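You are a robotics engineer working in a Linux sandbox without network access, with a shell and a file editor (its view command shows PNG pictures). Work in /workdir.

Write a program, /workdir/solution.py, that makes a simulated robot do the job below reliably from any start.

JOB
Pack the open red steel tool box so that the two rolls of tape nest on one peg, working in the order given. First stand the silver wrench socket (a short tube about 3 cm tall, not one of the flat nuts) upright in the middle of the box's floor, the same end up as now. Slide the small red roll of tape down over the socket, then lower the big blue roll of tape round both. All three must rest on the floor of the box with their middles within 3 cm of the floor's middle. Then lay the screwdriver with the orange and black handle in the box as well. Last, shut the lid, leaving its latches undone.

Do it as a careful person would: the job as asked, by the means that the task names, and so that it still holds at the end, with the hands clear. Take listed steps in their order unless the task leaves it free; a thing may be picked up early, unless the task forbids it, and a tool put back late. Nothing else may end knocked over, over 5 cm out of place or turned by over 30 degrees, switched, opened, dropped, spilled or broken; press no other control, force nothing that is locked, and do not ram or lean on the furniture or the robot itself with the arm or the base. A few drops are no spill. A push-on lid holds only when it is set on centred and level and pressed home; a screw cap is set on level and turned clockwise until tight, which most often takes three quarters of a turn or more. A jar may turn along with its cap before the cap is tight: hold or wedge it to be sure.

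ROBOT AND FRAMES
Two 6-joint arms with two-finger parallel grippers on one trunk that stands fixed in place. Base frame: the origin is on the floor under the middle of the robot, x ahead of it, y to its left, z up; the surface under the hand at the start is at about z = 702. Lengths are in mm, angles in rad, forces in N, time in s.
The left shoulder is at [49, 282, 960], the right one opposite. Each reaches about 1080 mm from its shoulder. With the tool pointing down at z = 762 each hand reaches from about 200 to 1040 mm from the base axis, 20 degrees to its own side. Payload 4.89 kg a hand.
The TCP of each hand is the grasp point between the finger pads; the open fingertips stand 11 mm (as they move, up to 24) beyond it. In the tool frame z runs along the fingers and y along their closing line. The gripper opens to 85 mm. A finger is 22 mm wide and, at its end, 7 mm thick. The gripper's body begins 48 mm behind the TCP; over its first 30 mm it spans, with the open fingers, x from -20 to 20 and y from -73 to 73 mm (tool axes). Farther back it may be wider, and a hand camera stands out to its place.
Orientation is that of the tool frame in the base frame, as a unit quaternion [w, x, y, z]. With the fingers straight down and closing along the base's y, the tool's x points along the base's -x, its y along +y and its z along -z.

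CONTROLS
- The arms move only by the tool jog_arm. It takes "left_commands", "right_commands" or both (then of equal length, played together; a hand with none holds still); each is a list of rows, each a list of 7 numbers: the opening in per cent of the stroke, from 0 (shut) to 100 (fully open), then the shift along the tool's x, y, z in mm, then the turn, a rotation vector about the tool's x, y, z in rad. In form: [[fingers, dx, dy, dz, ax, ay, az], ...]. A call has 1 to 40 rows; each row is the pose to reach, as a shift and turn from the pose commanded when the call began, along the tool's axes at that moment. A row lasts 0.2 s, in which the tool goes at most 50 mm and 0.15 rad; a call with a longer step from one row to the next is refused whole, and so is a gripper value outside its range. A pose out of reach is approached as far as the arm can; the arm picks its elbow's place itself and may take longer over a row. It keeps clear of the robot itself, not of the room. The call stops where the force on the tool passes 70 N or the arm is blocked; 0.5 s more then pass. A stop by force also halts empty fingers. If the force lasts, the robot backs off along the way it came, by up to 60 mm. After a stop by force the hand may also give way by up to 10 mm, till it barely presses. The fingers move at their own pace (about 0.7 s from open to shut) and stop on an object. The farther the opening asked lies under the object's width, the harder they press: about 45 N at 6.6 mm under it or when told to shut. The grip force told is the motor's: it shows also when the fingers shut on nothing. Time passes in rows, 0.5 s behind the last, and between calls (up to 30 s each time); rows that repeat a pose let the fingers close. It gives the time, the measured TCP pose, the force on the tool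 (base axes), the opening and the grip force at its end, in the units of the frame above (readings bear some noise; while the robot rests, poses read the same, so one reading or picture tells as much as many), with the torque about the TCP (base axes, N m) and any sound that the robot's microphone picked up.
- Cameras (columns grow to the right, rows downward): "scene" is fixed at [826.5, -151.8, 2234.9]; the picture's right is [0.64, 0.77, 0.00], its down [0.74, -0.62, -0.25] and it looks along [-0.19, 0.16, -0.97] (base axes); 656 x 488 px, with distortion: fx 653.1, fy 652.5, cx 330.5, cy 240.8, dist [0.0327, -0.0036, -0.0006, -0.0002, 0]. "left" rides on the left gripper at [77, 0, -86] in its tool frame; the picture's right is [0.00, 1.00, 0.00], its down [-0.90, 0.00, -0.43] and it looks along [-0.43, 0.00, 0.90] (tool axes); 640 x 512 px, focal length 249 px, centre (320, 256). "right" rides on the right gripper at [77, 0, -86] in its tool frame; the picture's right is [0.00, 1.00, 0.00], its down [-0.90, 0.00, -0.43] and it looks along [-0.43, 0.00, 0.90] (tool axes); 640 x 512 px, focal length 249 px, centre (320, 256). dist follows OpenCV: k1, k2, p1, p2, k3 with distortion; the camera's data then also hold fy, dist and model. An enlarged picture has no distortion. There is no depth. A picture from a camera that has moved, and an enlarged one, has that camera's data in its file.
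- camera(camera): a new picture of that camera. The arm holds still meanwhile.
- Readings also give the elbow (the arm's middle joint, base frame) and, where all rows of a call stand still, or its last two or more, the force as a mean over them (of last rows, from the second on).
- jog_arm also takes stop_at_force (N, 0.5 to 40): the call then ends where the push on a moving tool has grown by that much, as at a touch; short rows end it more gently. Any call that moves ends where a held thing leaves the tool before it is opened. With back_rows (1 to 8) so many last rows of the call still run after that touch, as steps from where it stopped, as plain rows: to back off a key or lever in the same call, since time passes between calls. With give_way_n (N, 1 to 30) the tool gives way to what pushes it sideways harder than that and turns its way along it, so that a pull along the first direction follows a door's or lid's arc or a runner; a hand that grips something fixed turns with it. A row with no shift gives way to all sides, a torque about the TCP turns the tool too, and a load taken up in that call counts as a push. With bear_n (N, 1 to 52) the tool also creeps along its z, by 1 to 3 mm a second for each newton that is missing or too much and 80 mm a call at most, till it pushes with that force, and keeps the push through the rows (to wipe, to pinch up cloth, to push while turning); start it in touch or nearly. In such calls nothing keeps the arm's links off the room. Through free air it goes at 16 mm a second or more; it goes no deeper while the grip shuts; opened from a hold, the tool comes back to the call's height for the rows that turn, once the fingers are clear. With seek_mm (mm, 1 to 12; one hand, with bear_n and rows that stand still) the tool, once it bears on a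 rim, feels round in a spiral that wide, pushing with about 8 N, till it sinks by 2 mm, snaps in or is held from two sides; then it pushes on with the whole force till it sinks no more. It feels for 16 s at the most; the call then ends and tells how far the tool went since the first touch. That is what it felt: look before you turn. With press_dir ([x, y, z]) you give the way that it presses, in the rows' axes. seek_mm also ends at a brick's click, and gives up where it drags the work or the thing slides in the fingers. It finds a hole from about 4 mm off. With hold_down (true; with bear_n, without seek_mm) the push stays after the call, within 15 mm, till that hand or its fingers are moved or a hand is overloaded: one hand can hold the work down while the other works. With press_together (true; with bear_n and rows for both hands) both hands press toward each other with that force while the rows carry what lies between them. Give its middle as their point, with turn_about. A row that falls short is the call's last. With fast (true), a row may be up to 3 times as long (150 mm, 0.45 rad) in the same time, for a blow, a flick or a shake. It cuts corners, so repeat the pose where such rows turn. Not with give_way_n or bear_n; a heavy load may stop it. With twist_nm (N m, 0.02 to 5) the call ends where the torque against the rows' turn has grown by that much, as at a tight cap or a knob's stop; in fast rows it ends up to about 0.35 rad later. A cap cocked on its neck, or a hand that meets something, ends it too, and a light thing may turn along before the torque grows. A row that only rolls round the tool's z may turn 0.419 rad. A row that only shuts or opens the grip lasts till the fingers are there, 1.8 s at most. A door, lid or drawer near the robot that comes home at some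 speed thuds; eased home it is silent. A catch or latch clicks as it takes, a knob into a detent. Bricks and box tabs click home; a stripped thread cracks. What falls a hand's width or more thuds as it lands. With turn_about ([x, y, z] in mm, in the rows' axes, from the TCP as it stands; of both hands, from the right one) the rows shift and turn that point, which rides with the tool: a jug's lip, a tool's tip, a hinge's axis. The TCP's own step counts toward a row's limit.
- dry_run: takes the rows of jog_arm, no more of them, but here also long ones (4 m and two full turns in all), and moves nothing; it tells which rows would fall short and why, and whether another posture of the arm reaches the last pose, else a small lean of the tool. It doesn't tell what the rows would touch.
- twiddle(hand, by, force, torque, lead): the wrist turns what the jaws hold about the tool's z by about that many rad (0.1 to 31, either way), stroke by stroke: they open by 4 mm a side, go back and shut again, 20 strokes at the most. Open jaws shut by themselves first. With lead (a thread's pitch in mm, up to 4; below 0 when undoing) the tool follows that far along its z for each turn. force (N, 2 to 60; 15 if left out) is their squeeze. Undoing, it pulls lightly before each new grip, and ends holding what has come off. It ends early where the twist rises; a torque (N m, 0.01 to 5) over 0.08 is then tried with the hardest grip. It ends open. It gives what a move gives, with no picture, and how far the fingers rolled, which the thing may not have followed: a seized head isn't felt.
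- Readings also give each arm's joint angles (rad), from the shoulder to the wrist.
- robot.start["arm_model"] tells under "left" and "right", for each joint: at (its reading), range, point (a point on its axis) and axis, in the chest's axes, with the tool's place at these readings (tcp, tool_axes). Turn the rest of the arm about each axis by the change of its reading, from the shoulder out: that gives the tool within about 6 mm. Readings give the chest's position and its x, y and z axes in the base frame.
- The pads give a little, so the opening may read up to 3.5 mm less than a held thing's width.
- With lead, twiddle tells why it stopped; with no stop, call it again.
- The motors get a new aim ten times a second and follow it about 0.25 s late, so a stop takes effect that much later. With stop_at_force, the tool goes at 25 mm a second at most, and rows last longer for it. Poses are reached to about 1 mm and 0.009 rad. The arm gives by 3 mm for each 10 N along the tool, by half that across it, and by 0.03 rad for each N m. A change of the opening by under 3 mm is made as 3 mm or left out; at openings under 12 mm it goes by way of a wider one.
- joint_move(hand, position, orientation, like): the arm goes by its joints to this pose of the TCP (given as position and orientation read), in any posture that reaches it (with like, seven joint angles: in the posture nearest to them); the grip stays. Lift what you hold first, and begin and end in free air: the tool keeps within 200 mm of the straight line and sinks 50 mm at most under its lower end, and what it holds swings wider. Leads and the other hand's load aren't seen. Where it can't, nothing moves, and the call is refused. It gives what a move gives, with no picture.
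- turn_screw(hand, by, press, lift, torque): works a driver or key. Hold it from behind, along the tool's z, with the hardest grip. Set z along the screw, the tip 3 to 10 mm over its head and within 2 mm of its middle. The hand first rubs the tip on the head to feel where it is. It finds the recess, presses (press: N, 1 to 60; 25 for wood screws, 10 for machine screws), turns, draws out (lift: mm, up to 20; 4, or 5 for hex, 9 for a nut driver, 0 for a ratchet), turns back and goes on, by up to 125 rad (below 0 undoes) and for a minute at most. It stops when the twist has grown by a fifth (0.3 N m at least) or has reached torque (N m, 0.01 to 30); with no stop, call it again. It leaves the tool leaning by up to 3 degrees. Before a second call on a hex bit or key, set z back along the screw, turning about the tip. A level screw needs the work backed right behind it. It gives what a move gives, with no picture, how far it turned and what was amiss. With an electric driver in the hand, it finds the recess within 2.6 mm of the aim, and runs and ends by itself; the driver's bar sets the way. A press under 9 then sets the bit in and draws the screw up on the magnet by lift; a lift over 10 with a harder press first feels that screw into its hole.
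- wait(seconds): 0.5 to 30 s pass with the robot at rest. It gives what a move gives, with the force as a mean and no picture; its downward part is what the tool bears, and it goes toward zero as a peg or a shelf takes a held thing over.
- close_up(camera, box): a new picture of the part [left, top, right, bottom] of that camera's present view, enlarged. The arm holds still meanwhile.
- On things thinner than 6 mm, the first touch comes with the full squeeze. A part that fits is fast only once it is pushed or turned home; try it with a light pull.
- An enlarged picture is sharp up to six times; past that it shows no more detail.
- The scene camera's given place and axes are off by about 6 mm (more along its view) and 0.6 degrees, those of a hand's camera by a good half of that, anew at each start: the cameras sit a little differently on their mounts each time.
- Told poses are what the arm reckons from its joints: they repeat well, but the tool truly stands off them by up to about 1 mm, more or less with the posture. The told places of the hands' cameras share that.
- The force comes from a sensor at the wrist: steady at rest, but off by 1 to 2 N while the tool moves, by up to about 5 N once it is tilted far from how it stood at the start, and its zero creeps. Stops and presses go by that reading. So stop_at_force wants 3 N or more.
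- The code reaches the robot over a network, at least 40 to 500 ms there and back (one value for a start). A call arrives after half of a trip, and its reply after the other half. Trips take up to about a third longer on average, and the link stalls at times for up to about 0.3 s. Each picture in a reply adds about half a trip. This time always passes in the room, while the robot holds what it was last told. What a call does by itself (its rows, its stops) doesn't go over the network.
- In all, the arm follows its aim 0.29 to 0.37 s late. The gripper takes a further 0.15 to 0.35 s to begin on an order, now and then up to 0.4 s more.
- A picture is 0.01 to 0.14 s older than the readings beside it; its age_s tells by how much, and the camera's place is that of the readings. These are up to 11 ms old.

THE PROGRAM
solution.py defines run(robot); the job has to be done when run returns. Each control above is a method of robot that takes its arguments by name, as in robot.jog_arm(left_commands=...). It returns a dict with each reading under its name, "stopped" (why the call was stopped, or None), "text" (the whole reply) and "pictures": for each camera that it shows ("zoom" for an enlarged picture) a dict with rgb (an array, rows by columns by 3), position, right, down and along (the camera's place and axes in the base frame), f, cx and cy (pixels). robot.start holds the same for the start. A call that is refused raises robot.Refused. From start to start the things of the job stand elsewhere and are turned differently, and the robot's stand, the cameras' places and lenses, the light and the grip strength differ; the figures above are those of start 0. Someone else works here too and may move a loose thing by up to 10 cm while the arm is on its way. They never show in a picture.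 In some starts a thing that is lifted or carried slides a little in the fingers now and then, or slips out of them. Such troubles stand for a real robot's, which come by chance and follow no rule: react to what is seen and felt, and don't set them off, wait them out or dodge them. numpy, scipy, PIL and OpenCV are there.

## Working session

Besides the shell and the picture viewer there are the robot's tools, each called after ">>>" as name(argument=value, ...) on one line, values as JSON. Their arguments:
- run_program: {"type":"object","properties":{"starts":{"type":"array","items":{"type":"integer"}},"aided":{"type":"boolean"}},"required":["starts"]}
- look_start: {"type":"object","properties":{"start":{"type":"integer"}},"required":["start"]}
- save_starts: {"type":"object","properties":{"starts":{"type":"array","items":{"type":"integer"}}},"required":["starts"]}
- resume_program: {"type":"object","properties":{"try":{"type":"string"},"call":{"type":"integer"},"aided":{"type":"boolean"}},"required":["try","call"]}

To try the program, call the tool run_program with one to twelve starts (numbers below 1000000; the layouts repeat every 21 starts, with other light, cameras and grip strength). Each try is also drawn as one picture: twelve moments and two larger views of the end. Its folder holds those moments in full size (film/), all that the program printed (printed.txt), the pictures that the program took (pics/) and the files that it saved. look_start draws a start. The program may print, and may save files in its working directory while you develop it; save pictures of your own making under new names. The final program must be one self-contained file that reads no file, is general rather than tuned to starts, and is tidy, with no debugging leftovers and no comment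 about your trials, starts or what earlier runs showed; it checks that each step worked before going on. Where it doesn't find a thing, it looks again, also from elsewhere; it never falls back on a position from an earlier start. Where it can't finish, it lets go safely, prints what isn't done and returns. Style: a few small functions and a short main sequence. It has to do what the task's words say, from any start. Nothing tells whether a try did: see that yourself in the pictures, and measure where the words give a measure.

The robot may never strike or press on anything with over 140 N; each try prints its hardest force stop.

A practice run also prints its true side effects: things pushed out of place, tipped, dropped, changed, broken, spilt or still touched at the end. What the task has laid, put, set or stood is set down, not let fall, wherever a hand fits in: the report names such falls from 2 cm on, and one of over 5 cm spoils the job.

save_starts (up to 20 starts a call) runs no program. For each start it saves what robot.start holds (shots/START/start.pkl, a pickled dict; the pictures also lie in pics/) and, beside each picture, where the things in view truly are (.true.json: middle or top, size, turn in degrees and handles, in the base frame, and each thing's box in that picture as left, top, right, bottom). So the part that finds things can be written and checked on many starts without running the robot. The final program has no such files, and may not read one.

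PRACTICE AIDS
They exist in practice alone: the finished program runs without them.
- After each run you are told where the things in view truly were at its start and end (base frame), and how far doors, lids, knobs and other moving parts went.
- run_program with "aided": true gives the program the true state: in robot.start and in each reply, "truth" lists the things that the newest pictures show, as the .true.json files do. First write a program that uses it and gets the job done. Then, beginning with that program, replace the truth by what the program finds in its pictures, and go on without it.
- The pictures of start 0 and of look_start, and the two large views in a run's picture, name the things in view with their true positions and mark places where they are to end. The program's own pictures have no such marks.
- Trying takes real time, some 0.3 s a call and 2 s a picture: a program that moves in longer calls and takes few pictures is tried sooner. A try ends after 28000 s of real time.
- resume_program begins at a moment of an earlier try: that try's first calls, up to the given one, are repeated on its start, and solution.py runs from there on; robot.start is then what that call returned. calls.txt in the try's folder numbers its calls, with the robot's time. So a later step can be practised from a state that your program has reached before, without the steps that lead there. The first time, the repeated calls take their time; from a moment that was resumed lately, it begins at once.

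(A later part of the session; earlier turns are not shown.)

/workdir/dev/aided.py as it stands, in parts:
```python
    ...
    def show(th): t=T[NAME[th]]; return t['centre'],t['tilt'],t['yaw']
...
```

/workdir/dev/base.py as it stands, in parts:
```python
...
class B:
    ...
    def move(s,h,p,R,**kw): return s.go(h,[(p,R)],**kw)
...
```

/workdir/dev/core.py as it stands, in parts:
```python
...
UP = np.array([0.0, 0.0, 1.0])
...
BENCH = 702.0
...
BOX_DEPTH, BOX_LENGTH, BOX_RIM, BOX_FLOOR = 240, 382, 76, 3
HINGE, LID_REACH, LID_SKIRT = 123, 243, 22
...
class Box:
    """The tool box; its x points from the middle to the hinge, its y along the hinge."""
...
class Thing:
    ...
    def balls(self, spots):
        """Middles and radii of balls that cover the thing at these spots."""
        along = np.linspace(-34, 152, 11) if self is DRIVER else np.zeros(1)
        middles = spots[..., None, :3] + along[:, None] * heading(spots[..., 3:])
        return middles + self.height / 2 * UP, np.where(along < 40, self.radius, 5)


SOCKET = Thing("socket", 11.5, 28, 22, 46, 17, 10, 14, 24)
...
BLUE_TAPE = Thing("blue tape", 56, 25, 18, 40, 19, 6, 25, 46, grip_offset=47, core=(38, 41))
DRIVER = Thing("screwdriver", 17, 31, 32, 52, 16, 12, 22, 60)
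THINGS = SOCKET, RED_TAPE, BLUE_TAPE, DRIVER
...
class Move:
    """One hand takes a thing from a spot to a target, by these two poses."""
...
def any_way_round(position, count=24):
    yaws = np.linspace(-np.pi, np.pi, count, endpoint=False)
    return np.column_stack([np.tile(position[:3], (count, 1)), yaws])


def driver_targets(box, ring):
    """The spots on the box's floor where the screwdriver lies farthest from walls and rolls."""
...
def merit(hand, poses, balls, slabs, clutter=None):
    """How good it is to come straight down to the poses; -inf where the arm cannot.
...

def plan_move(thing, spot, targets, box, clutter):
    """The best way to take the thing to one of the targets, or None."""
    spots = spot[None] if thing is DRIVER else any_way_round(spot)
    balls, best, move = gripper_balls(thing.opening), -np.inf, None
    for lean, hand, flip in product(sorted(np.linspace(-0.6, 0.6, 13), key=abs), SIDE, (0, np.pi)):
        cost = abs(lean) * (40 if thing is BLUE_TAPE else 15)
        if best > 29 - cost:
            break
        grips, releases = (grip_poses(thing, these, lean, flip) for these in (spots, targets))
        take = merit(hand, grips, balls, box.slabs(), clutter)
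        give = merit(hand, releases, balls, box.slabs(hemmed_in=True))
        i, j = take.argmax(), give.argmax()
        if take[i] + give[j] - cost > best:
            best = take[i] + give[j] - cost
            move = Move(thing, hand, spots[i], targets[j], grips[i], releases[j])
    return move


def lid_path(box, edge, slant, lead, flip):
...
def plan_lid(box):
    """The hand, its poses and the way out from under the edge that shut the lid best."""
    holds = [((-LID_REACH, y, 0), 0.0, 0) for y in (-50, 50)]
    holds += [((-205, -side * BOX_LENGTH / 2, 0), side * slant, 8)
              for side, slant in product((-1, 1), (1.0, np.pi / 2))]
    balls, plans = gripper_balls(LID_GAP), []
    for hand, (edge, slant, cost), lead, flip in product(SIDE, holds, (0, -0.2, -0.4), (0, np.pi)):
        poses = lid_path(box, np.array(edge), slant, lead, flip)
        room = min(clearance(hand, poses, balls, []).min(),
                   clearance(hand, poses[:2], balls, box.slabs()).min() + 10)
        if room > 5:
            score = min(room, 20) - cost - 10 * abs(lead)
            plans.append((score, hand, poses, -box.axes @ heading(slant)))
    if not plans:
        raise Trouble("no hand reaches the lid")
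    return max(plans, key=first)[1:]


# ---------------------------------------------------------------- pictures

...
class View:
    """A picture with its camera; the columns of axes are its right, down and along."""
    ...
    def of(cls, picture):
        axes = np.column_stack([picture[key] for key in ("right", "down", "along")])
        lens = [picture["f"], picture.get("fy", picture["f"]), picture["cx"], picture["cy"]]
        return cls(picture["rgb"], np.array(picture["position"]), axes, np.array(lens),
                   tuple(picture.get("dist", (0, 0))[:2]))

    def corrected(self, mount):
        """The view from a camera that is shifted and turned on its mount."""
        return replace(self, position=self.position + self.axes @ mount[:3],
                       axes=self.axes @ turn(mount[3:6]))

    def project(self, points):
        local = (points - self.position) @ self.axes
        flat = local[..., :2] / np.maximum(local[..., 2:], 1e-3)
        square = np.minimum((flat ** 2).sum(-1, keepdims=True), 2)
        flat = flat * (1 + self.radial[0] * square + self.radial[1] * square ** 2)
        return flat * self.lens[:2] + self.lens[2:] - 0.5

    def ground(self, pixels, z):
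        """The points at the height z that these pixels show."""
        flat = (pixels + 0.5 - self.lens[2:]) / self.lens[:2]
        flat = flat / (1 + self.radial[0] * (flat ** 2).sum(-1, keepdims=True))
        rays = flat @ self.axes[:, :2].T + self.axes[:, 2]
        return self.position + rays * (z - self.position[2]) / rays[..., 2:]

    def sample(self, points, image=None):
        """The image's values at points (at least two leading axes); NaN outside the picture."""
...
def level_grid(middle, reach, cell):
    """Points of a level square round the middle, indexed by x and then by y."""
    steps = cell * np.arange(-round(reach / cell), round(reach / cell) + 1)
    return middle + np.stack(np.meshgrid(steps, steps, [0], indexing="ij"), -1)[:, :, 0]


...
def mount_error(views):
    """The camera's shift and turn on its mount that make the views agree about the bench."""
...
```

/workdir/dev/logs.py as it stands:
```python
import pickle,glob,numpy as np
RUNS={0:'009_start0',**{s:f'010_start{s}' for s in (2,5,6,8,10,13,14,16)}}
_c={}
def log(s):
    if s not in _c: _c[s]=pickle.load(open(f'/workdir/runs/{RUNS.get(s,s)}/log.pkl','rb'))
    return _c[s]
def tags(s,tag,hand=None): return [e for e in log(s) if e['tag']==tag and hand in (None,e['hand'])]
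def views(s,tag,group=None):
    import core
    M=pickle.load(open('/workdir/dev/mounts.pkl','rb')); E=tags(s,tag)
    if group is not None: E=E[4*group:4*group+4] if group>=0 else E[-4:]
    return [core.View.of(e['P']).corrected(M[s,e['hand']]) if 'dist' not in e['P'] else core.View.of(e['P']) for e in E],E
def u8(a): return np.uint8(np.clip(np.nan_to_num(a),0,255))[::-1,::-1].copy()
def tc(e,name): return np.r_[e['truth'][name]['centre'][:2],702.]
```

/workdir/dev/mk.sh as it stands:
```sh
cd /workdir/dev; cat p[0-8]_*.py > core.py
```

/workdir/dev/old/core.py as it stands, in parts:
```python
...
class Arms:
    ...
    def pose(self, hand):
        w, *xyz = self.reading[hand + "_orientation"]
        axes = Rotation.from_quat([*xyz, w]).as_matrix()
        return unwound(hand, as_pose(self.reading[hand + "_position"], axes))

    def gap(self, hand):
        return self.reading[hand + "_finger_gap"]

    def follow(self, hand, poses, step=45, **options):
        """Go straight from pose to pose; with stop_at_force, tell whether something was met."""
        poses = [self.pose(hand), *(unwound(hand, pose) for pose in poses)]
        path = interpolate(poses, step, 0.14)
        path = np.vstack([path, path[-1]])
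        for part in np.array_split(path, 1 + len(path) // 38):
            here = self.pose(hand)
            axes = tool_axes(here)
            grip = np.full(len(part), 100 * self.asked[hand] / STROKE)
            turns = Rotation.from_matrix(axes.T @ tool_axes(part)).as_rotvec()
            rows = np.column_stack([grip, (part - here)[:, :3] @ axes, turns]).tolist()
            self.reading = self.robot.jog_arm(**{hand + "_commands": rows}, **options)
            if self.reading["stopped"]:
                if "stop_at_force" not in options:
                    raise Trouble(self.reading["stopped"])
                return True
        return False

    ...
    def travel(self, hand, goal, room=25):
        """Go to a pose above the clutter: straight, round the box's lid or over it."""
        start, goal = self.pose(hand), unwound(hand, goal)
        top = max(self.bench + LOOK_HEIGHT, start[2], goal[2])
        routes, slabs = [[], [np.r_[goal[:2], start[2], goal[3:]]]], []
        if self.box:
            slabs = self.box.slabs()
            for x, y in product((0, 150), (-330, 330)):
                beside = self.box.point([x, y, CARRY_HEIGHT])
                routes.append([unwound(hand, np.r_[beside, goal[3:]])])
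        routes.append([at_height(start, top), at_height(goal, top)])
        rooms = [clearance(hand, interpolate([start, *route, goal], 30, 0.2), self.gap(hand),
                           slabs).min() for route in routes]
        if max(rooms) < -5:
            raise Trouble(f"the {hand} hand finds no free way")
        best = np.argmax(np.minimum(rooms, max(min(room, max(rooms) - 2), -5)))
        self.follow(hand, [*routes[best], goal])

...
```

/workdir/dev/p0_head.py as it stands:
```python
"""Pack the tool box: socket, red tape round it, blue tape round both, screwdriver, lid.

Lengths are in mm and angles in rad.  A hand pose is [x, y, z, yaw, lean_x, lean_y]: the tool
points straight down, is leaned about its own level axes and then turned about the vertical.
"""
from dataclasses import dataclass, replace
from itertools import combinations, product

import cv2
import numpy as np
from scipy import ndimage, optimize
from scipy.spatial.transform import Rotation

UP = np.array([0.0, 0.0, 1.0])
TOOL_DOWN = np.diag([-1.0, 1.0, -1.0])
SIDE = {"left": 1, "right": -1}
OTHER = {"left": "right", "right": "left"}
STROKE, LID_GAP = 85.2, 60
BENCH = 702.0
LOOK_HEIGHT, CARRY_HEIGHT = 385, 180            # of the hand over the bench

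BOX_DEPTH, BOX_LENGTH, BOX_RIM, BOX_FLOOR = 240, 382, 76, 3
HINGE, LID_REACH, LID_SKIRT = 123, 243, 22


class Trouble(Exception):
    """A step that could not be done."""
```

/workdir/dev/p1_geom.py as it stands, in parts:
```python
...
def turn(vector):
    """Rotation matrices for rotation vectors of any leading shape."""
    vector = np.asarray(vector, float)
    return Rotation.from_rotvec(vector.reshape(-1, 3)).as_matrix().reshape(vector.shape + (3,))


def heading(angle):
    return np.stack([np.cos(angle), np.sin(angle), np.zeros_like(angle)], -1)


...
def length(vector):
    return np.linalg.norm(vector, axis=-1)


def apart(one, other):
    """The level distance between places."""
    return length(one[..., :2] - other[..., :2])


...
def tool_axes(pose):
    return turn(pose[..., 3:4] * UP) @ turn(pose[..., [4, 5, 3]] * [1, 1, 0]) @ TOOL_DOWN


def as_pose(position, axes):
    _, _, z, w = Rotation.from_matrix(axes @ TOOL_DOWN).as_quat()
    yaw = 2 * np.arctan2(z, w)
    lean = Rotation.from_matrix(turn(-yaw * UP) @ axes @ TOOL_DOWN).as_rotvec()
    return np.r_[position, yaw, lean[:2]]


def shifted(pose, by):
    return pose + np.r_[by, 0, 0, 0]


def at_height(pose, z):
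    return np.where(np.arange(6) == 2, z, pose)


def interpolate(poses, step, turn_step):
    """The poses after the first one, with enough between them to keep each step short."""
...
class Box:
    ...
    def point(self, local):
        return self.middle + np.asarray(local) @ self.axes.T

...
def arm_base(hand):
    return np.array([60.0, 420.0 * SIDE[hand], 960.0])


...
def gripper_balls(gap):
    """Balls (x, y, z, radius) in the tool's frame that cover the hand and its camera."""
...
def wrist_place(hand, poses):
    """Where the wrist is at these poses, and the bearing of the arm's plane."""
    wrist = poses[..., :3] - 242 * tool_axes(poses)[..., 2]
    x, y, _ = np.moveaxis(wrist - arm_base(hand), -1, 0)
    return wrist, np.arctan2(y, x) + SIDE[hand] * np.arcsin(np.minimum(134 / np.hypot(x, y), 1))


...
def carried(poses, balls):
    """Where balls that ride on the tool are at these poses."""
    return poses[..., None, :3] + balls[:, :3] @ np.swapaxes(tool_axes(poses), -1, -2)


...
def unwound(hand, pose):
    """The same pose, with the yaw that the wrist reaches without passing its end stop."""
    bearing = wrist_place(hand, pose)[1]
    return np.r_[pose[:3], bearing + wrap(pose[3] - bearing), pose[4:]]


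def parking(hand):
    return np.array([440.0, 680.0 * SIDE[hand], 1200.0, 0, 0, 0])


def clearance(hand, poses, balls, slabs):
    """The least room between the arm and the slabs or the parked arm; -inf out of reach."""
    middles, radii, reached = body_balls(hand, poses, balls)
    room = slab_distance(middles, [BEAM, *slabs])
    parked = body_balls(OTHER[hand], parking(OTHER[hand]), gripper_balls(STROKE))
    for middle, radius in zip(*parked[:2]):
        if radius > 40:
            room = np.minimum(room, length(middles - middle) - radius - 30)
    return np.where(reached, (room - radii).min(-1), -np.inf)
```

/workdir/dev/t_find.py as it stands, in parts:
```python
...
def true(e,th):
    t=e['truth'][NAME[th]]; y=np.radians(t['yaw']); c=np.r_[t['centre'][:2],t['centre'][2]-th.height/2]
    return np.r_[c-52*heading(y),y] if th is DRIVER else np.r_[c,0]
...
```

```bash
cd /workdir/dev; cat > p5_find.py <<'E'
# ---------------------------------------------------------------- finding things

def blur(image, sigma):
    return cv2.GaussianBlur(image, (0, 0), sigma)


def shades(rgb):
    """Measures of colour whose differences hardly depend on the light."""
    r, g, b = np.moveaxis(np.log(np.float32(rgb) + 8), -1, 0)
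    return {"red": r - g, "blue": b - r, "orange": np.minimum(r - g, g - b), "light": r + g}


def standing_out(view, views, grid, floor):
    """Where (0 to 1) the view shows something else than the others see on the floor behind."""
    behind = view.ground(view.project(grid), floor)
    own, gaps = np.log(view.sample(behind) + 8), []
    for other in views:
        if other is not view:
            gap = own - np.log(other.sample(behind) + 8)
            coded = np.uint8(np.clip(128 + 200 * np.nan_to_num(gap[::4, ::4]), 0, 255))
            light = cv2.resize(cv2.medianBlur(coded, 19), gap.shape[1::-1]) / 200 - 0.64
            gaps.append(np.nan_to_num(blur(length(gap - light), 1), nan=1))
    return np.minimum(np.sort(gaps, 0)[1] / 0.2, 1) + 0 * own[..., 0]


def from_above(views, thing, grid):
    """Maps of the shades that tell the thing; the socket, a mirror, looks odd in every view."""
    if thing is SOCKET:
        floor = grid[0, 0, 2] - thing.seen_at
        stack = np.ma.masked_invalid([standing_out(view, views, grid, floor) for view in views])
        return {"odd": stack.mean(0).filled(1)}
    return shades(np.ma.masked_invalid([view.sample(grid) for view in views]).mean(0).filled(100))


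def pattern(thing, x, y, cell):
    """What the thing shows from above: (shade, one region, another, their usual contrast)."""
    def band(value, low, high):
        return np.clip(np.minimum(value - low, high - value) / cell + 0.5, 0, 1)

    radius, sector = np.hypot(x, y), np.floor(np.arctan2(y, x) * 4 / np.pi) % 8
    if thing is SOCKET:
        disc, ring = band(radius, -1, 10.5), band(radius, 17, 23)
        return [("odd", disc, ring * (sector == k), 0.8) for k in range(8)]
    if thing is DRIVER:
        black, tests = band(x, -33, 28) * band(y, -13, 13), []
        for low, high, half in ((-49, -33, 15), (28, 51, 12)):
            orange = band(x, low, high) * band(y, -half, half)
            round_it = band(x, low - 6, high + 6) * band(y, -half - 6, half + 6) - orange
            tests += [("orange", orange, round_it, 0.3), ("light", orange, black, 1.5)]
        return tests
    inner, outer = thing.core
    core, tape = band(radius, inner, outer), band(radius, outer, outer + 4)
    quarters = [sector // 2 == k for k in range(4)]
    return [("light", core, tape, 0.5),
            *((thing.name.split()[0], tape * part, core * part, 0.6) for part in quarters)]


def best_match(views, thing, middle, reach, cell, yaws, but=()):
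    """How well (about 1 at best) and at which spot near the middle the views show the thing."""
    grid = level_grid(middle + thing.seen_at * UP, reach + 1.5 * thing.extent, cell)
    maps = from_above(views, thing, grid)
    wanted = np.all([apart(grid, middle) <= reach, *(apart(grid, place) > 20 for place in but)], 0)
    matches = []
    for yaw in yaws:
        x, y, _ = np.moveaxis(level_grid(0, thing.extent, cell) @ turn(yaw * UP), -1, 0)
        tests = [cv2.filter2D(maps[shade], -1, one / one.sum() - other / other.sum()) / usual
                 for shade, one, other, usual in pattern(thing, x, y, cell)]
        score = wanted * np.exp(np.log(np.maximum(tests, 0.05)).mean(0))
        at = np.unravel_index(score.argmax(), score.shape)
        matches.append((float(score[at]), np.r_[grid[at][:2], middle[2], yaw]))
    return max(matches, key=first)


def find(views, thing, middle, reach, rises=(0,), but=()):
    """The score and the spot of the thing: first roughly, then finely in place and height."""
    turns = np.radians(np.arange(0, 360, 10) if thing is DRIVER else [0])
    cell = 3 if thing is DRIVER else 1.5
    score, spot = max((best_match(views, thing, middle[:3] + rise * UP, reach, cell, turns, but)
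                       for rise in rises), key=first)
    if thing is SOCKET:
        return best_match(views, thing, spot[:3], 4, 1, turns)
    for step in (6, 2, 1):
        turns = spot[3] + np.radians([0, -0.7 * step, 0.7 * step] if thing is DRIVER else [0])
        score, spot = max((best_match(views, thing, spot[:3] + rise * UP, 6, 0.5, turns)
                           for rise in ((0, -step, step) if len(rises) > 1 else (0,))), key=first)
    return score, spot


def still_there(view, thing, spot):
    """Whether a single close view shows the thing at its spot; the socket shows by its edges."""
    if thing is not SOCKET:
        score, seen = find([view], thing, spot, 25)
        return score > 0.4 and apart(seen, spot) < (12 if thing is DRIVER else 5)
    grid = level_grid(spot[:3] + 16 * UP, 40, 0.7)
    tone = np.log(np.nan_to_num(view.sample(grid).mean(-1)) + 8)
    edges = abs(blur(tone, 1) - blur(tone, 3))
    return edges[apart(grid, spot) < 11].mean()


def agreement(views, grid):
    """How alike (1 at best) the fine marks are that the views show at the grid's points."""
    tones = [np.log(view.sample(grid).mean(-1) + 8) for view in views]
    marks = [blur(tone, 0.8) - blur(tone, 2) for tone in tones]
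    alike = [2 * blur(a * b, 3) / (blur(a * a + b * b, 3) + 1e-6)
             for a, b in combinations(marks, 2)]
    return np.sort(np.nan_to_num(alike), 0)[-3:].mean(0)


def relief(views, grid):
    """The height over the bench of what lies at the grid's points; NaN where it is not plain."""
    rises = np.arange(0, 150, 3)
    alike = np.array([agreement(views, grid + rise * UP) for rise in rises])
    return np.where(alike.max(0) > 0.55, rises[alike.argmax(0)], np.nan)


class Clutter:
    """What stands round a thing, as the distance to anything higher than each of some levels."""
    CELL, LEVEL = 1.25, 8

    def __init__(self, views, thing, spot):
        grid = level_grid(np.r_[spot[:2], BENCH], 150, self.CELL)
        heights = np.nan_to_num(relief(views, grid), nan=35)
        middles, radii = thing.balls(spot)
        outside = (apart(grid[..., None, :], middles) - radii).min(-1)
        low = heights < spot[2] - BENCH + thing.height + 10
        heights[outside < np.where(low, 12, 4)] = 0
        heights = ndimage.median_filter(heights, 7)
        distance = ndimage.distance_transform_edt
        self.corner = grid[0, 0] + self.LEVEL * UP
        self.distances = np.dstack([
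            self.CELL * (distance(heights <= level) - distance(heights > level))
            if heights.max() > level else np.full(heights.shape, 99)
            for level in np.arange(self.LEVEL, 160, self.LEVEL)])

    def room(self, poses, balls):
        """The least level room between the tool's balls and the clutter."""
        feet = carried(poses, balls) - 0.8 * balls[:, 3:] * UP
        cells = np.moveaxis((feet - self.corner) / [self.CELL, self.CELL, self.LEVEL], -1, 0)
        rooms = ndimage.map_coordinates(self.distances, cells, order=0, mode="nearest")
        return (rooms - balls[:, 3]).min(-1) + 4


def fit_box(views, box, sigma):
    """The score and the box whose outline, with its lid, best encloses the red in the views."""
    reds = [np.clip(shades(view.rgb)["red"], 0.1, 0.55) for view in views]
    edges = [red - blur(red, sigma) for red in reds]
    ends = (-BOX_LENGTH / 2, BOX_LENGTH / 2)
    body = np.array([*product((-BOX_DEPTH / 2, BOX_DEPTH / 2), ends, (0, BOX_RIM))])
    lid = np.array([*product((-LID_REACH, 0), ends, (0, LID_SKIRT))])

    def moved(by):
        return Box(box.middle + [*by[:2], 0], box.yaw + by[2] / 200, box.opening + by[3] / 200)

    def misfit(by):
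        tried, total = moved(by), 0
        hinge, axes = tried.lid(tried.opening)
        for view, edge in zip(views, edges):
            inside = np.zeros(edge.shape, np.uint8)
            for corners in (tried.point(body), hinge + lid @ axes.T):
                pixels = np.int32(16 * np.clip(view.project(corners), -2e4, 2e4))
                cv2.fillConvexPoly(inside, cv2.convexHull(pixels), 1, shift=4)
            total -= np.vdot(inside, edge)
        return total / sigma / len(views)

    fit = optimize.minimize(misfit, np.zeros(4), method="Nelder-Mead", options=dict(
        initial_simplex=2 * sigma * np.eye(5, 4, -1), xatol=0.2, fatol=np.inf))
    return -fit.fun, moved(fit.x)


def find_box(views):
    """The score and the box at the first view's largest patch of red, turned as it fits best."""
    labels = ndimage.label(blur(shades(views[0].rgb)["red"], 3) > 0.5)[0]
    patch = labels == 1 + np.bincount(labels.ravel(), minlength=2)[1:].argmax()
    if patch.sum() < 3000:
        return 0, None
    middle = views[0].ground(np.argwhere(patch).mean(0)[::-1], BENCH + BOX_RIM) - BOX_RIM * UP
    fits = [fit_box(views, Box(middle - 50 * heading(yaw), yaw, 1.7), 15)
            for yaw in np.arange(8) * np.pi / 4]
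    return fit_box(views, max(fits, key=first)[1], 4)


E
sh mk.sh
cat > t_misc.py <<'E'
from t_find import *; import common,core
print('socket edge: at spot / displaced 10,20,35 (max over dirs)')
for s in RUNS:
    V,E=views(s,'pre socket')
    for v,e in zip(V,E):
        t=true(e,SOCKET); print(s,round(still_there(v,SOCKET,t),4),[np.round([f([still_there(v,SOCKET,t+np.r_[d*heading(a),0]) for a in np.arange(8)*np.pi/4]) for f in (np.min,np.median,np.max)],3).tolist() for d in (6,12,20,35)])
print('false scores')
for th in THINGS[1:]:
  o=[]
  for s in RUNS:
    V,E=views(s,'scene',0); t=true(E[0],th); but=[t+np.r_[d*heading(a),0] for d in(0,25,50) for a in np.arange(12)*np.pi/6]
    a=find(V[:1],th,np.array([550,0,702.]),800,but=but)[0]
    V,E=views(s,'box',0); b=find(V,th,np.r_[E[0]['centre']],190,(0,15,30))[0]
    V,E=views(s,'look socket',0); c=find(V,th,np.r_[E[0]['centre']],190,(0,15,30),but=but)[0]
    o.append(f'{a:.2f}/{b:.2f}/{c:.2f}')
  print(th.name,*o)
o=[]
for s in RUNS:
  for tag in ('look screwdriver','check screwdriver'):
    V,E=views(s,tag,-1); t=true(E[0],DRIVER); o.append('%.2f:%.2f'%tuple(best_match(V,DRIVER,t[:3],12,3,[t[3]+f+d for d in (-.08,.09)])[0] for f in (0,np.pi)))
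print('flip',*o)
E
python t_misc.py 2>&1 | grep -v Warn
```

```text
socket edge: at spot / displaced 10,20,35 (max over dirs)
0 0.1228 [[0.07900000363588333, 0.09300000220537186, 0.11299999803304672], [0.04800000041723251, 0.06400000303983688, 0.08500000089406967], [0.014999999664723873, 0.024000000208616257, 0.03700000047683716], [0.008999999612569809, 0.014000000432133675, 0.024000000208616257]]
2 0.0425 [[0.03200000151991844, 0.032999999821186066, 0.04399999976158142], [0.02199999988079071, 0.027000000700354576, 0.039000000804662704], [0.010999999940395355, 0.017000000923871994, 0.032999999821186066], [0.010999999940395355, 0.01600000075995922, 0.02800000086426735]]
5 0.108 [[0.0820000022649765, 0.08399999886751175, 0.09399999678134918], [0.052000001072883606, 0.05400000140070915, 0.06300000101327896], [0.014999999664723873, 0.020999999716877937, 0.02800000086426735], [0.012000000104308128, 0.013000000268220901, 0.017000000923871994]]
6 0.0696 [[0.04899999871850014, 0.05299999937415123, 0.0560000017285347], [0.029999999329447746, 0.032999999821186066, 0.04100000113248825], [0.010999999940395355, 0.014999999664723873, 0.020999999716877937], [0.009999999776482582, 0.014999999664723873, 0.026000000536441803]]
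8 0.0843 [[0.061000000685453415, 0.06400000303983688, 0.06599999964237213], [0.03999999910593033, 0.04399999976158142, 0.05000000074505806], [0.013000000268220901, 0.023000000044703484, 0.032999999821186066], [0.012000000104308128, 0.014999999664723873, 0.03799999877810478]]
10 0.1262 [[0.08100000023841858, 0.10199999809265137, 0.15199999511241913], [0.041999999433755875, 0.06199999898672104, 0.14100000262260437], [0.013000000268220901, 0.02500000037252903, 0.0729999989271164], [0.012000000104308128, 0.014000000432133675, 0.01899999938905239]]
13 0.0689 [[0.04699999839067459, 0.05700000002980232, 0.07599999755620956], [0.03200000151991844, 0.04100000113248825, 0.06499999761581421], [0.013000000268220901, 0.017999999225139618, 0.041999999433755875], [0.008999999612569809, 0.014000000432133675, 0.03400000184774399]]
14 0.0825 [[0.05000000074505806, 0.057999998331069946, 0.07000000029802322], [0.03400000184774399, 0.04100000113248825, 0.05000000074505806], [0.014000000432133675, 0.01899999938905239, 0.023000000044703484], [0.012000000104308128, 0.01600000075995922, 0.06700000166893005]]
14 0.1081 [[0.06700000166893005, 0.0860000029206276, 0.11699999868869781], [0.028999999165534973, 0.04100000113248825, 0.08699999749660492], [0.008999999612569809, 0.017999999225139618, 0.029999999329447746], [0.00800000037997961, 0.010999999940395355, 0.014999999664723873]]
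16 0.0732 [[0.04100000113248825, 0.06599999964237213, 0.08299999684095383], [0.023000000044703484, 0.06199999898672104, 0.07000000029802322], [0.01600000075995922, 0.035999998450279236, 0.04699999839067459], [0.012000000104308128, 0.01600000075995922, 0.061000000685453415]]
16 0.1237 [[0.09399999678134918, 0.10000000149011612, 0.11100000143051147], [0.05999999865889549, 0.0689999982714653, 0.07699999958276749], [0.014999999664723873, 0.027000000700354576, 0.04600000008940697], [0.012000000104308128, 0.01600000075995922, 0.03099999949336052]]
false scores
red tape 0.19/0.17/0.10 0.17/0.16/0.13 0.17/0.17/0.10 0.21/0.15/0.09 0.25/0.16/0.09 0.23/0.15/0.12 0.22/0.16/0.10 0.18/0.16/0.08 0.20/0.14/0.12
blue tape 0.13/0.16/0.11 0.13/0.16/0.12 0.14/0.16/0.11 0.17/0.16/0.12 0.19/0.16/0.13 0.19/0.15/0.13 0.14/0.16/0.11 0.23/0.16/0.13 0.14/0.13/0.11
screwdriver 0.47/0.37/0.36 0.45/0.32/0.25 0.47/0.34/0.23 0.49/0.30/0.43 0.47/0.34/0.34 0.56/0.31/0.23 0.46/0.32/0.17 0.45/0.30/0.20 0.38/0.31/0.36
flip 0.91:0.77 0.79:0.63 0.87:0.74 0.73:0.60 0.90:0.75 0.78:0.64 0.84:0.69 0.79:0.60 0.85:0.66 0.77:0.61 0.84:0.70 0.77:0.60 0.88:0.72 0.72:0.56 0.79:0.67 0.76:0.60 0.84:0.71 0.73:0.59
```

```bash
cd /workdir/dev; python - <<'E'
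s=open('p5_find.py').read()
s=s.replace('''("light", orange, black, 1.5)]''','''("light", orange, black, 1.5),
                      ("red", orange, black, 0.5)]''')
s=s.replace('''    return edges[apart(grid, spot) < 11].mean()''','''    return edges[apart(grid, spot) < 11].mean() > 0.03''')
s=s.replace('''def fit_box(views, box, sigma):''','''def fit_box(views, box, sigma, swing=False):''').replace('''        return Box(box.middle + [*by[:2], 0], box.yaw + by[2] / 200, box.opening + by[3] / 200)''','''        return Box(box.middle + [*by[:2], 0], box.yaw + by[2] / 200,
                   box.opening + (by[3] / 200 if swing else 0))''').replace('''    fit = optimize.minimize(misfit, np.zeros(4), method="Nelder-Mead", options=dict(
        initial_simplex=2 * sigma * np.eye(5, 4, -1), xatol=0.2, fatol=np.inf))''','''    simplex = 2 * sigma * np.eye(4 + swing, 3 + swing, -1)
    fit = optimize.minimize(misfit, simplex[0], method="Nelder-Mead",
                            options=dict(initial_simplex=simplex, xatol=0.2, fatol=np.inf))''').replace('''max(fits, key=first)[1], 4)''','''max(fits, key=first)[1], 4, swing=True)''')
open('p5_find.py','w').write(s)
s=open('p2_plan.py').read()
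s=s.replace('''def plan_move(thing, spot, targets, box, clutter):
    """The best way to take the thing to one of the targets, or None."""''','''def plan_move(thing, spot, targets, box, clutter, failed):
    """The best way to take the thing to one of the targets, unlike the grips that failed."""''')
s=s.replace('''        give = merit(''','''        for grip in failed:
            take -= 20 * ((apart(grips, grip) < 15) & (abs(np.sin(grips[:, 3] - grip[3])) < 0.35))
        give = merit(''').replace('''releases[j])
    return move''','''releases[j])
    if move is None:
        raise Trouble(f"no hand can bring the {thing.name} to its place")
    return move''')
open('p2_plan.py','w').write(s)
E
cat > p6_arms.py <<'E'
# ---------------------------------------------------------------- moving and looking

class Arms:
    """The robot's two hands with their cameras: one works while the other is parked."""

    def __init__(self, robot):
        self.robot, self.reading = robot, robot.start
        self.hand, self.box, self.load = "left", None, None
        self.asked = dict.fromkeys(SIDE, STROKE)
        self.mounts = {}

    def pose(self):
        w, *xyz = self.reading[self.hand + "_orientation"]
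        axes = Rotation.from_quat([*xyz, w]).as_matrix()
        return unwound(self.hand, as_pose(self.reading[self.hand + "_position"], axes))

    def gap(self):
        return self.reading[self.hand + "_finger_gap"]

    def jog(self, shifts, turns, **options):
        grip = np.full(len(shifts), 100 * self.asked[self.hand] / STROKE)
        rows = np.column_stack([grip, shifts, turns]).tolist()
        self.reading = self.robot.jog_arm(**{self.hand + "_commands": rows}, **options)
        if "left the tool" in (self.reading["stopped"] or ""):
            self.load = None
            raise Trouble("a thing slipped out of the fingers")
        return self.reading["stopped"]

    def follow(self, poses, step=45, **options):
        """Go straight from pose to pose; with stop_at_force, only until something is met."""
        path = interpolate([self.pose(), *(unwound(self.hand, pose) for pose in poses)], step, 0.14)
        for part in np.array_split([*path, path[-1]], 1 + len(path) // 38):
            here = self.pose()
            axes = tool_axes(here)
            turns = Rotation.from_matrix(axes.T @ tool_axes(part)).as_rotvec()
            stopped = self.jog((part - here)[:, :3] @ axes, turns, **options)
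            if stopped and not options:
                raise Trouble(stopped)
            if stopped:
                return

    def feel(self, pose, step=5, force=8):
        """Go gently toward the pose; how far short of it the hand was stopped."""
        self.follow([pose], step, stop_at_force=force)
        return length((self.pose() - pose)[:3])

    def set_gap(self, gap):
        self.asked[self.hand] = float(np.clip(gap, 0, STROKE))
        self.jog(np.zeros((3, 3)), np.zeros((3, 3)))
        return self.gap()

    def rise(self, height=CARRY_HEIGHT, step=30):
        if self.pose()[2] < BENCH + height - 5:
            self.follow([at_height(self.pose(), BENCH + height)], step)

    def travel(self, goal):
        """Go to a pose above the clutter: straight, round the box's lid or over it."""
        self.rise()
        start, goal = self.pose(), unwound(self.hand, goal)
        top = max(BENCH + LOOK_HEIGHT, start[2], goal[2])
        routes, slabs = [[], [at_height(start, goal[2])], [at_height(goal, start[2])]], []
        if self.box:
            slabs = self.box.slabs()
            for x, y in ((-150, 0), *product((0, 150), (-330, 330))):
                beside = self.box.point([x, y, CARRY_HEIGHT])
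                routes.append([unwound(self.hand, np.r_[beside, goal[3:]])])
        routes.append([at_height(start, top), at_height(goal, top)])
        balls = gripper_balls(self.gap())
        balls = balls if self.load is None else np.vstack([balls, self.load])
        rooms = [clearance(self.hand, interpolate([start, *route, goal], 30, 0.2), balls,
                           slabs).min() for route in routes]
        if max(rooms) < -5:
            raise Trouble(f"the {self.hand} hand finds no free way")
        self.follow([*routes[np.argmax(np.array(rooms) >= min(25, max(rooms) - 2))], goal])

    def park(self):
        if length(self.pose() - parking(self.hand)) > 5:
            self.travel(parking(self.hand))

    def use(self, hand):
        if hand != self.hand:
            self.park()
            self.hand = hand

    def picture(self, box=None):
        """The view of the working hand's camera, or of a part of it enlarged."""
        if box is None:
            picture = self.robot.camera(camera=self.hand)["pictures"][self.hand]
        else:
            picture = self.robot.close_up(camera=self.hand, box=box)["pictures"]["zoom"]
        return View.of(picture).corrected(self.mounts.get(self.hand, np.zeros(6)))

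    def close_up(self, middle, radius):
        """A view that a circle on the bench fills."""
        pose, view = self.pose(), View.of(self.robot.start["pictures"][self.hand])
        axes = tool_axes(pose)
        view = replace(view, position=pose[:3] + axes @ CAMERA_PLACE, axes=axes @ CAMERA_AXES)
        circle = np.r_[middle[:2], BENCH] + radius * heading(np.arange(12) * np.pi / 6)
        pixels, size = view.project(circle), np.array(view.rgb.shape[1::-1])
        corners = np.clip(pixels.min(0), 0, size - 40), np.clip(pixels.max(0), 40, size)
        return self.picture(np.concatenate(corners).astype(int).tolist())

    def overview(self):
        self.park()
        return View.of(self.robot.camera(camera="scene")["pictures"]["scene"])

    def look(self, middle, *radii, hand=None):
        """Turn a hand round above the place; for each radius, four views from all sides."""
        self.use(hand or min(SIDE, key=lambda side: apart(vantage(side, middle), middle)
                             + 30 * (side != self.hand)))
        self.rise()
        self.set_gap(STROKE)
        pose, views = vantage(self.hand, middle), []
        way = 1 if self.pose()[3] < pose[3] else -1
        for yaw in way * np.radians([-135, -45, 45, 135]):
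            self.travel(pose + [0, 0, 0, yaw, 0, 0])
            views.append([self.close_up(middle, radius) for radius in radii])
        return list(zip(*views))

    def calibrate(self, hand):
        """Find how the hand's camera sits, from turned, shifted and leaned views of the bench."""
        middle = np.array([480.0, -80.0, BENCH])
        views = [*self.look(middle, 260, hand=hand)[0]]
        for shift in ([90, 110, 20, 0, 0.25, 0], [-40, -110, 20, 0, 0, 0.25]):
            self.travel(vantage(hand, middle) + shift)
            views.append(self.close_up(middle, 260))
        self.mounts[hand] = mount_error(views)


E
cat > p7_job.py <<'E'
# ---------------------------------------------------------------- the job

SEARCH_PLACES = [(450, -80), (450, -420), (760, -260), (450, 280), (760, 100), (760, -560),
                 (760, 460), (400, -720), (400, 600)]


class Packer(Arms):
    """The steps of the job, each checked by what the hands see and feel."""

    def __init__(self, robot):
        super().__init__(robot)
        self.spots = {}         # where things were last seen or held
        self.failed = []        # grips that did not work
        self.doubted = []       # spots where a close view missed the thing

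    def prepare(self):
        for self.hand in SIDE:
            self.park()
        for hand in ("right", "left"):
            self.calibrate(hand)
        self.locate_box()

    def locate_box(self):
        score, box = find_box([self.overview()])
        for x, y in SEARCH_PLACES:
            if score > 40:
                self.box = box
                return self.refit_box(self.look(box.middle, 330)[0])
            score, box = find_box(self.look(np.array([x, y, BENCH]), 600)[0])
        raise Trouble("the tool box is not to be seen")

    def refit_box(self, views):
        self.box = fit_box(views, fit_box(views, self.box, 12)[1], 3)[1]

    def hints(self, thing):
        """Places to look at: where it was last, where the scene camera sees it, then all round."""
        if thing in self.spots:
            yield self.spots[thing]
        if thing is not SOCKET:
            score, spot = find([self.overview()], thing, np.array([550, 0, BENCH]), 800)
            if score > 0.35:
                yield spot
        for x, y in SEARCH_PLACES:
            yield np.array([x, y, BENCH])

    def locate(self, thing):
        """The thing's spot and the views that show it from right above."""
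        rises, misled = (0, BOX_FLOOR) if thing is SOCKET else (0, 15, 30, 55), []
        for place in self.hints(thing):
            for turn_to in range(4):
                views, = self.look(place, 250 if thing is SOCKET and not turn_to else 190)
                score, spot = find(views, thing, np.r_[place[:2], BENCH], 240, rises, misled)
                if score < 0.5:
                    break
                if apart(spot, place) < 30:
                    if score > 0.55:
                        return spot, views
                    misled.append(spot)
                place = spot
        raise Trouble(f"the {thing.name} is not to be seen")

    def targets(self, thing):
        if thing is DRIVER:
            return driver_targets(self.box, self.spots[BLUE_TAPE])
        floor = self.box.point([0, 0, BOX_FLOOR])
        inside = floor if thing is SOCKET else self.spots[THINGS[THINGS.index(thing) - 1]]
        return any_way_round(np.r_[inside[:2], floor[2]])

    def take(self, move):
        thing, spot = move.thing, move.spot
        self.use(move.hand)
        self.set_gap(thing.opening)
        self.travel(at_height(move.grip, BENCH + CARRY_HEIGHT))
        self.feel(shifted(move.grip, 55 * UP))
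        seen_before = any(apart(spot, other) < 5 for other in self.doubted)
        if not (seen_before or still_there(self.picture(), thing, spot)):
            self.doubted.append(spot)
            raise Trouble(f"the {thing.name} has been moved")
        if self.feel(move.grip) > 4 or abs(self.set_gap(0) - thing.width) > 5:
            self.failed.append(move.grip)
            raise Trouble(f"the {thing.name} could not be gripped")
        middles, radii = thing.balls(spot)
        self.load = np.column_stack([(middles - move.grip[:3]) @ tool_axes(move.grip), radii])

    def set_down(self, thing, pose):
        """Lower the held thing until it rests, let it go and draw the hand out."""
        self.feel(shifted(pose, -7 * UP), step=1.2, force=5)
        self.load = None
        self.set_gap(self.gap() + (6 if thing is BLUE_TAPE else 14))
        self.follow([shifted(self.pose(), 40 * UP)], 10)

    def put(self, move):
        thing, release = move.thing, move.release
        self.travel(at_height(release, BENCH + CARRY_HEIGHT))
        self.feel(shifted(release, 50 * UP))
        if thing.core:
            expected = move.target[:3] + (self.pose() - release)[:3]
            score, seen = find([self.picture()], thing, expected, 20, (0, -8))
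            if score > 0.5:
                release = shifted(release, expected - seen[:3])
                self.feel(shifted(release, 38 * UP))
        if self.feel(shifted(release, 9 * UP), step=3, force=6) > (3 if thing.core else 8):
            raise Trouble(f"something is in the way of the {thing.name}")
        if thing is BLUE_TAPE:
            # Off centre toward the gripped side, the inner finger has room beside the red roll.
            release = shifted(release, 7 * heading(move.target[3] + np.pi / 2))
            self.feel(shifted(release, 9 * UP), step=3, force=6)
        self.set_down(thing, release)

    def carry(self, move):
        """Make the move; after any trouble the hand ends empty and raised."""
        try:
            self.take(move)
            self.put(move)
            self.spots[move.thing] = move.target
        except Trouble as trouble:
            print("trying again:", trouble)
            if self.load is not None and self.gap() > 5:
                self.travel(at_height(move.grip, BENCH + CARRY_HEIGHT))
                self.feel(shifted(move.grip, 12 * UP))
                self.set_down(move.thing, move.grip)
            else:
                self.load = None
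                self.set_gap(move.thing.opening)
            self.spots[move.thing] = self.pose()
        self.rise()

    def pack(self, thing):
        spot, views = self.locate(thing)
        self.carry(plan_move(thing, spot, self.targets(thing), self.box,
                             Clutter(views, thing, spot), self.failed))

    def in_place(self, thing, views):
        """Whether the thing rests on the box's floor where it belongs."""
        floor = self.box.point([0, 0, BOX_FLOOR])
        rises = (0,) if thing is SOCKET else (0, 15)
        score, spot = find(views, thing, floor, 190 if thing is DRIVER else 40, rises)
        if score < 0.55:
            return False
        self.spots[thing] = spot
        if thing is DRIVER:
            return spot[2] < floor[2] + 35 and all(
                self.box.floor(end) > BENCH for end in thing.balls(spot)[0])
        inside = self.spots[THINGS[max(THINGS.index(thing) - 1, 0)]]
        return apart(spot, floor) < 24 and apart(spot, inside) < 12 and spot[2] < floor[2] + 5

    def count_packed(self):
        """How many of the things, in their order, are in place."""
        wide, close = self.look(self.box.middle, 330, 100)
        self.refit_box(wide)
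        good = [thing in self.spots and self.in_place(thing, wide if thing is DRIVER else close)
                for thing in THINGS]
        good[0] = good[0] or good[1]
        return [*good, False].index(False)

    def lower_lid(self):
        hand, poses, outward = plan_lid(self.box)
        self.use(hand)
        self.set_gap(LID_GAP)
        self.travel(poses[0])
        if self.feel(poses[1]) > 4 or self.feel(poses[2]) > 8:
            self.follow(poses[1::-1], 15)
            return
        self.follow(poses[3:-2], 20)
        self.follow(poses[-2:], 4, stop_at_force=15)
        under = self.pose()
        self.follow([shifted(under, 18 * outward - 8 * UP)], 1.5)
        self.follow([shifted(under, 30 * outward + 40 * UP)], 15)
        self.box.opening = 0

    def lid_is_shut(self):
        """Whether the lid's top, near its front edge, lies as low as on a shut box."""
        front = self.box.point([-80, 0, 0])
        heights = relief(self.look(front, 200)[0], level_grid(front, 25, 1.25))
        return np.mean(abs(heights - BOX_RIM - LID_SKIRT) < 5) > 0.5

    def shut_lid(self):
        for _ in range(3):
            self.lower_lid()
            if self.lid_is_shut():
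                return
            self.locate_box()
            if self.box.opening < 1:
                break
        raise Trouble("the lid is not shut")


def run(robot):
    packer, packed = Packer(robot), 0
    try:
        packer.prepare()
        for _ in range(12):
            packer.pack(THINGS[packed])
            packed = packer.count_packed()
            if packed == len(THINGS):
                break
        else:
            raise Trouble("too many tries")
        packer.shut_lid()
        print("done: the box is packed and shut")
    except (Trouble, robot.Refused) as trouble:
        left = [f"pack the {thing.name}" for thing in THINGS[packed:]] + ["shut the lid"]
        print(f"not done: {', '.join(left)} ({trouble})")
    with suppress(Trouble, robot.Refused):
        packer.park()
E
python - <<'E'
s=open('p0_head.py').read()
s=s.replace('from dataclasses','from contextlib import suppress\nfrom dataclasses').replace('SIDE = {','''CAMERA_PLACE = np.array([77.0, 0.0, -86.0])
CAMERA_AXES = np.array([[0, -0.902, -0.432], [1, 0, 0], [0, -0.432, 0.902]])
SIDE = {''',1)
open('p0_head.py','w').write(s)
s=open('p1_geom.py').read()
s=s.replace('''def clearance(''','''def vantage(hand, place):
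    """The pose from which the hand looks at the place: right above it, if it reaches there."""
    base = arm_base(hand)
    far = apart(place, base)
    xy = base[:2] + (place[:2] - base[:2]) * np.clip(far, 330, 810) / far
    pose = np.r_[xy, BENCH + LOOK_HEIGHT, 0, 0, 0]
    return np.r_[pose[:3], wrist_place(hand, pose)[1], 0, 0]


def clearance(''')
open('p1_geom.py','w').write(s)
E
sh mk.sh
cat > harness.py <<'E'
"""dev only: logs what the program sees and does"""
import sys,pickle,time,traceback,warnings,numpy as np
import core
from core import *
NAME={'socket':'socket','red tape':'insulating tape','blue tape':'masking tape','screwdriver':'cross screwdriver'}
LOG=[]; T={}; ME={}
def f(x):
    if isinstance(x,np.ndarray): return '['+' '.join(f'{v:.1f}' if abs(v)>7 or k<3 else f'{v:.2f}' for k,v in enumerate(x.ravel()[:6]))+']'
    if isinstance(x,(float,np.floating)): return f'{x:.2f}'
    if isinstance(x,core.Thing): return x.name
    if isinstance(x,core.Box): return f'Box({f(x.middle)} {np.degrees(x.yaw):.1f} {np.degrees(x.opening):.1f})'
    if isinstance(x,core.Move): return f'Move({x.thing.name} {x.hand} grip {f(x.grip)} rel {f(x.release)})'
    if isinstance(x,core.View): return 'V'
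    if isinstance(x,(list,tuple)): return '('+' '.join(f(v) for v in x[:6])+')'
    if isinstance(x,(str,int,bool,np.bool_)) or x is None: return str(x)
    return '.'
def tr(th):
    t=T.get(NAME.get(th.name,'socket')); return f" TRUE {t['centre']} tilt {t['tilt']} yaw {t['yaw']}" if t else ''
def hook(owner,name,show,keep=False):
    old=getattr(owner,name)
    def new(*a,**k):
        try: r=old(*a,**k)
        except Exception as e:
            if not getattr(e,'told',0): print(f'   !! {name}: {e!r} pose {f(ME["p"].pose())} gap {ME["p"].gap()} t={ME["p"].reading["time"]}'); e.told=1
            raise
        s=show(a,r)
        if s is not None: print(f'{ME["p"].reading["time"]:6.0f} #{ME["n"]} {name} {s}')
        if keep: LOG.append(dict(tag=name,args=a[1:] if isinstance(owner,type) else a,result=r,truth=dict(T),time=ME['p'].reading['time']))
        return r
    setattr(owner,name,new)
class Spy:
    def __init__(s,r): s.r=r; s.start=r.start; s.Refused=r.Refused; s.note(r.start)
    def note(s,r):
        for t in r.get('truth',[]):
            if 'top' in t or t['name']!='red tool box': T[t['name']]=t
    def __getattr__(s,n):
        def call(**k):
            r=getattr(s.r,n)(**k); s.note(r); ME['n']+=1
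            if r.get('stopped') and 'as much as was asked' not in r['stopped']: print('   STOP',r['stopped'][:150])
            for l in r['text'].split('\n'):
                if 'heard' in l and 'nothing' not in l: print('   SOUND',l[:80],r.get('time'))
            return r
        return call
def install(robot):
    sys.stdout=open('out.txt','w',buffering=1); ME['n']=0
    warnings.showwarning=lambda m,c,fn,ln,*a: print('   WARN',m,ln)
    P=core.Packer; old=P.__init__
    def init(s,r): ME['p']=s; old(s,r)
    P.__init__=init
    hook(core,'find',lambda a,r:f'{len(a[0])}v {f(a[1])} {f(r)}{tr(a[1])}',True)
    hook(core,'still_there',lambda a,r:f'{r}{tr(a[1])}',True)
    hook(core,'find_box',lambda a,r:f(r)); hook(core,'mount_error',lambda a,r:f(r*[1,1,1,57,57,57]))
    hook(core,'plan_move',lambda a,r:f(r)); hook(core,'plan_lid',lambda a,r:f(r[0])+f(r[1][-1]))
    hook(P,'look',lambda a,r:f'{a[0].hand} {f(a[1][:2])} {a[2:]}',True)
    hook(P,'refit_box',lambda a,r:f(a[0].box)+str(T.get('red tool box',{}).get('top','')))
    hook(P,'feel',lambda a,r:f'short {r:.1f} at {f(a[0].pose()[:3])} F {a[0].reading[a[0].hand+"_force"]}' if r>1.6 else None)
    hook(P,'take',lambda a,r:f'gap {a[0].gap()} force {a[0].reading[a[0].hand+"_grip_force"]}')
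    for n in ('count_packed','lid_is_shut'): hook(P,n,lambda a,r:str(r))
    for n in ('put','lower_lid','travel','follow'): hook(P,n,lambda a,r:None)
    for n in EXTRA:
        if hasattr(core,n): hook(core,n,lambda a,r:f(r)+tr(core.SOCKET),True)
    return Spy(robot)
EXTRA=['socket_stance']
def run(robot,main=None):
    t0=time.process_time(); spy=install(robot)
    try: (main or core.run)(spy)
    except BaseException: traceback.print_exc(file=sys.stdout); raise
    finally:
        print('cpu',round(time.process_time()-t0),'calls',ME['n']); pickle.dump(LOG,open('log.pkl','wb'))
E
cat > ../solution.py <<'E'
import sys; sys.path.insert(0,'/workdir/dev')
import harness
def run(robot):
    harness.run(robot)
E
python t_misc.py 2>&1 | tail -3; python -m pyflakes core.py 2>/dev/null; df -h /workdir | tail -1; du -sh ../runs
```

```text
    t=true(e,SOCKET); print(s,round(still_there(v,SOCKET,t),4),[np.round([f([still_there(v,SOCKET,t+np.r_[d*heading(a),0]) for a in np.arange(8)*np.pi/4]) for f in (np.min,np.median,np.max)],3).tolist() for d in (6,12,20,35)])
                              ~~~~~^^^^^^^^^^^^^^^^^^^^^^^^^^^
TypeError: type numpy.bool doesn't define __round__ method
/dev/vda        252G  2.9G   79G   4% /
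1.3G	../runs
```

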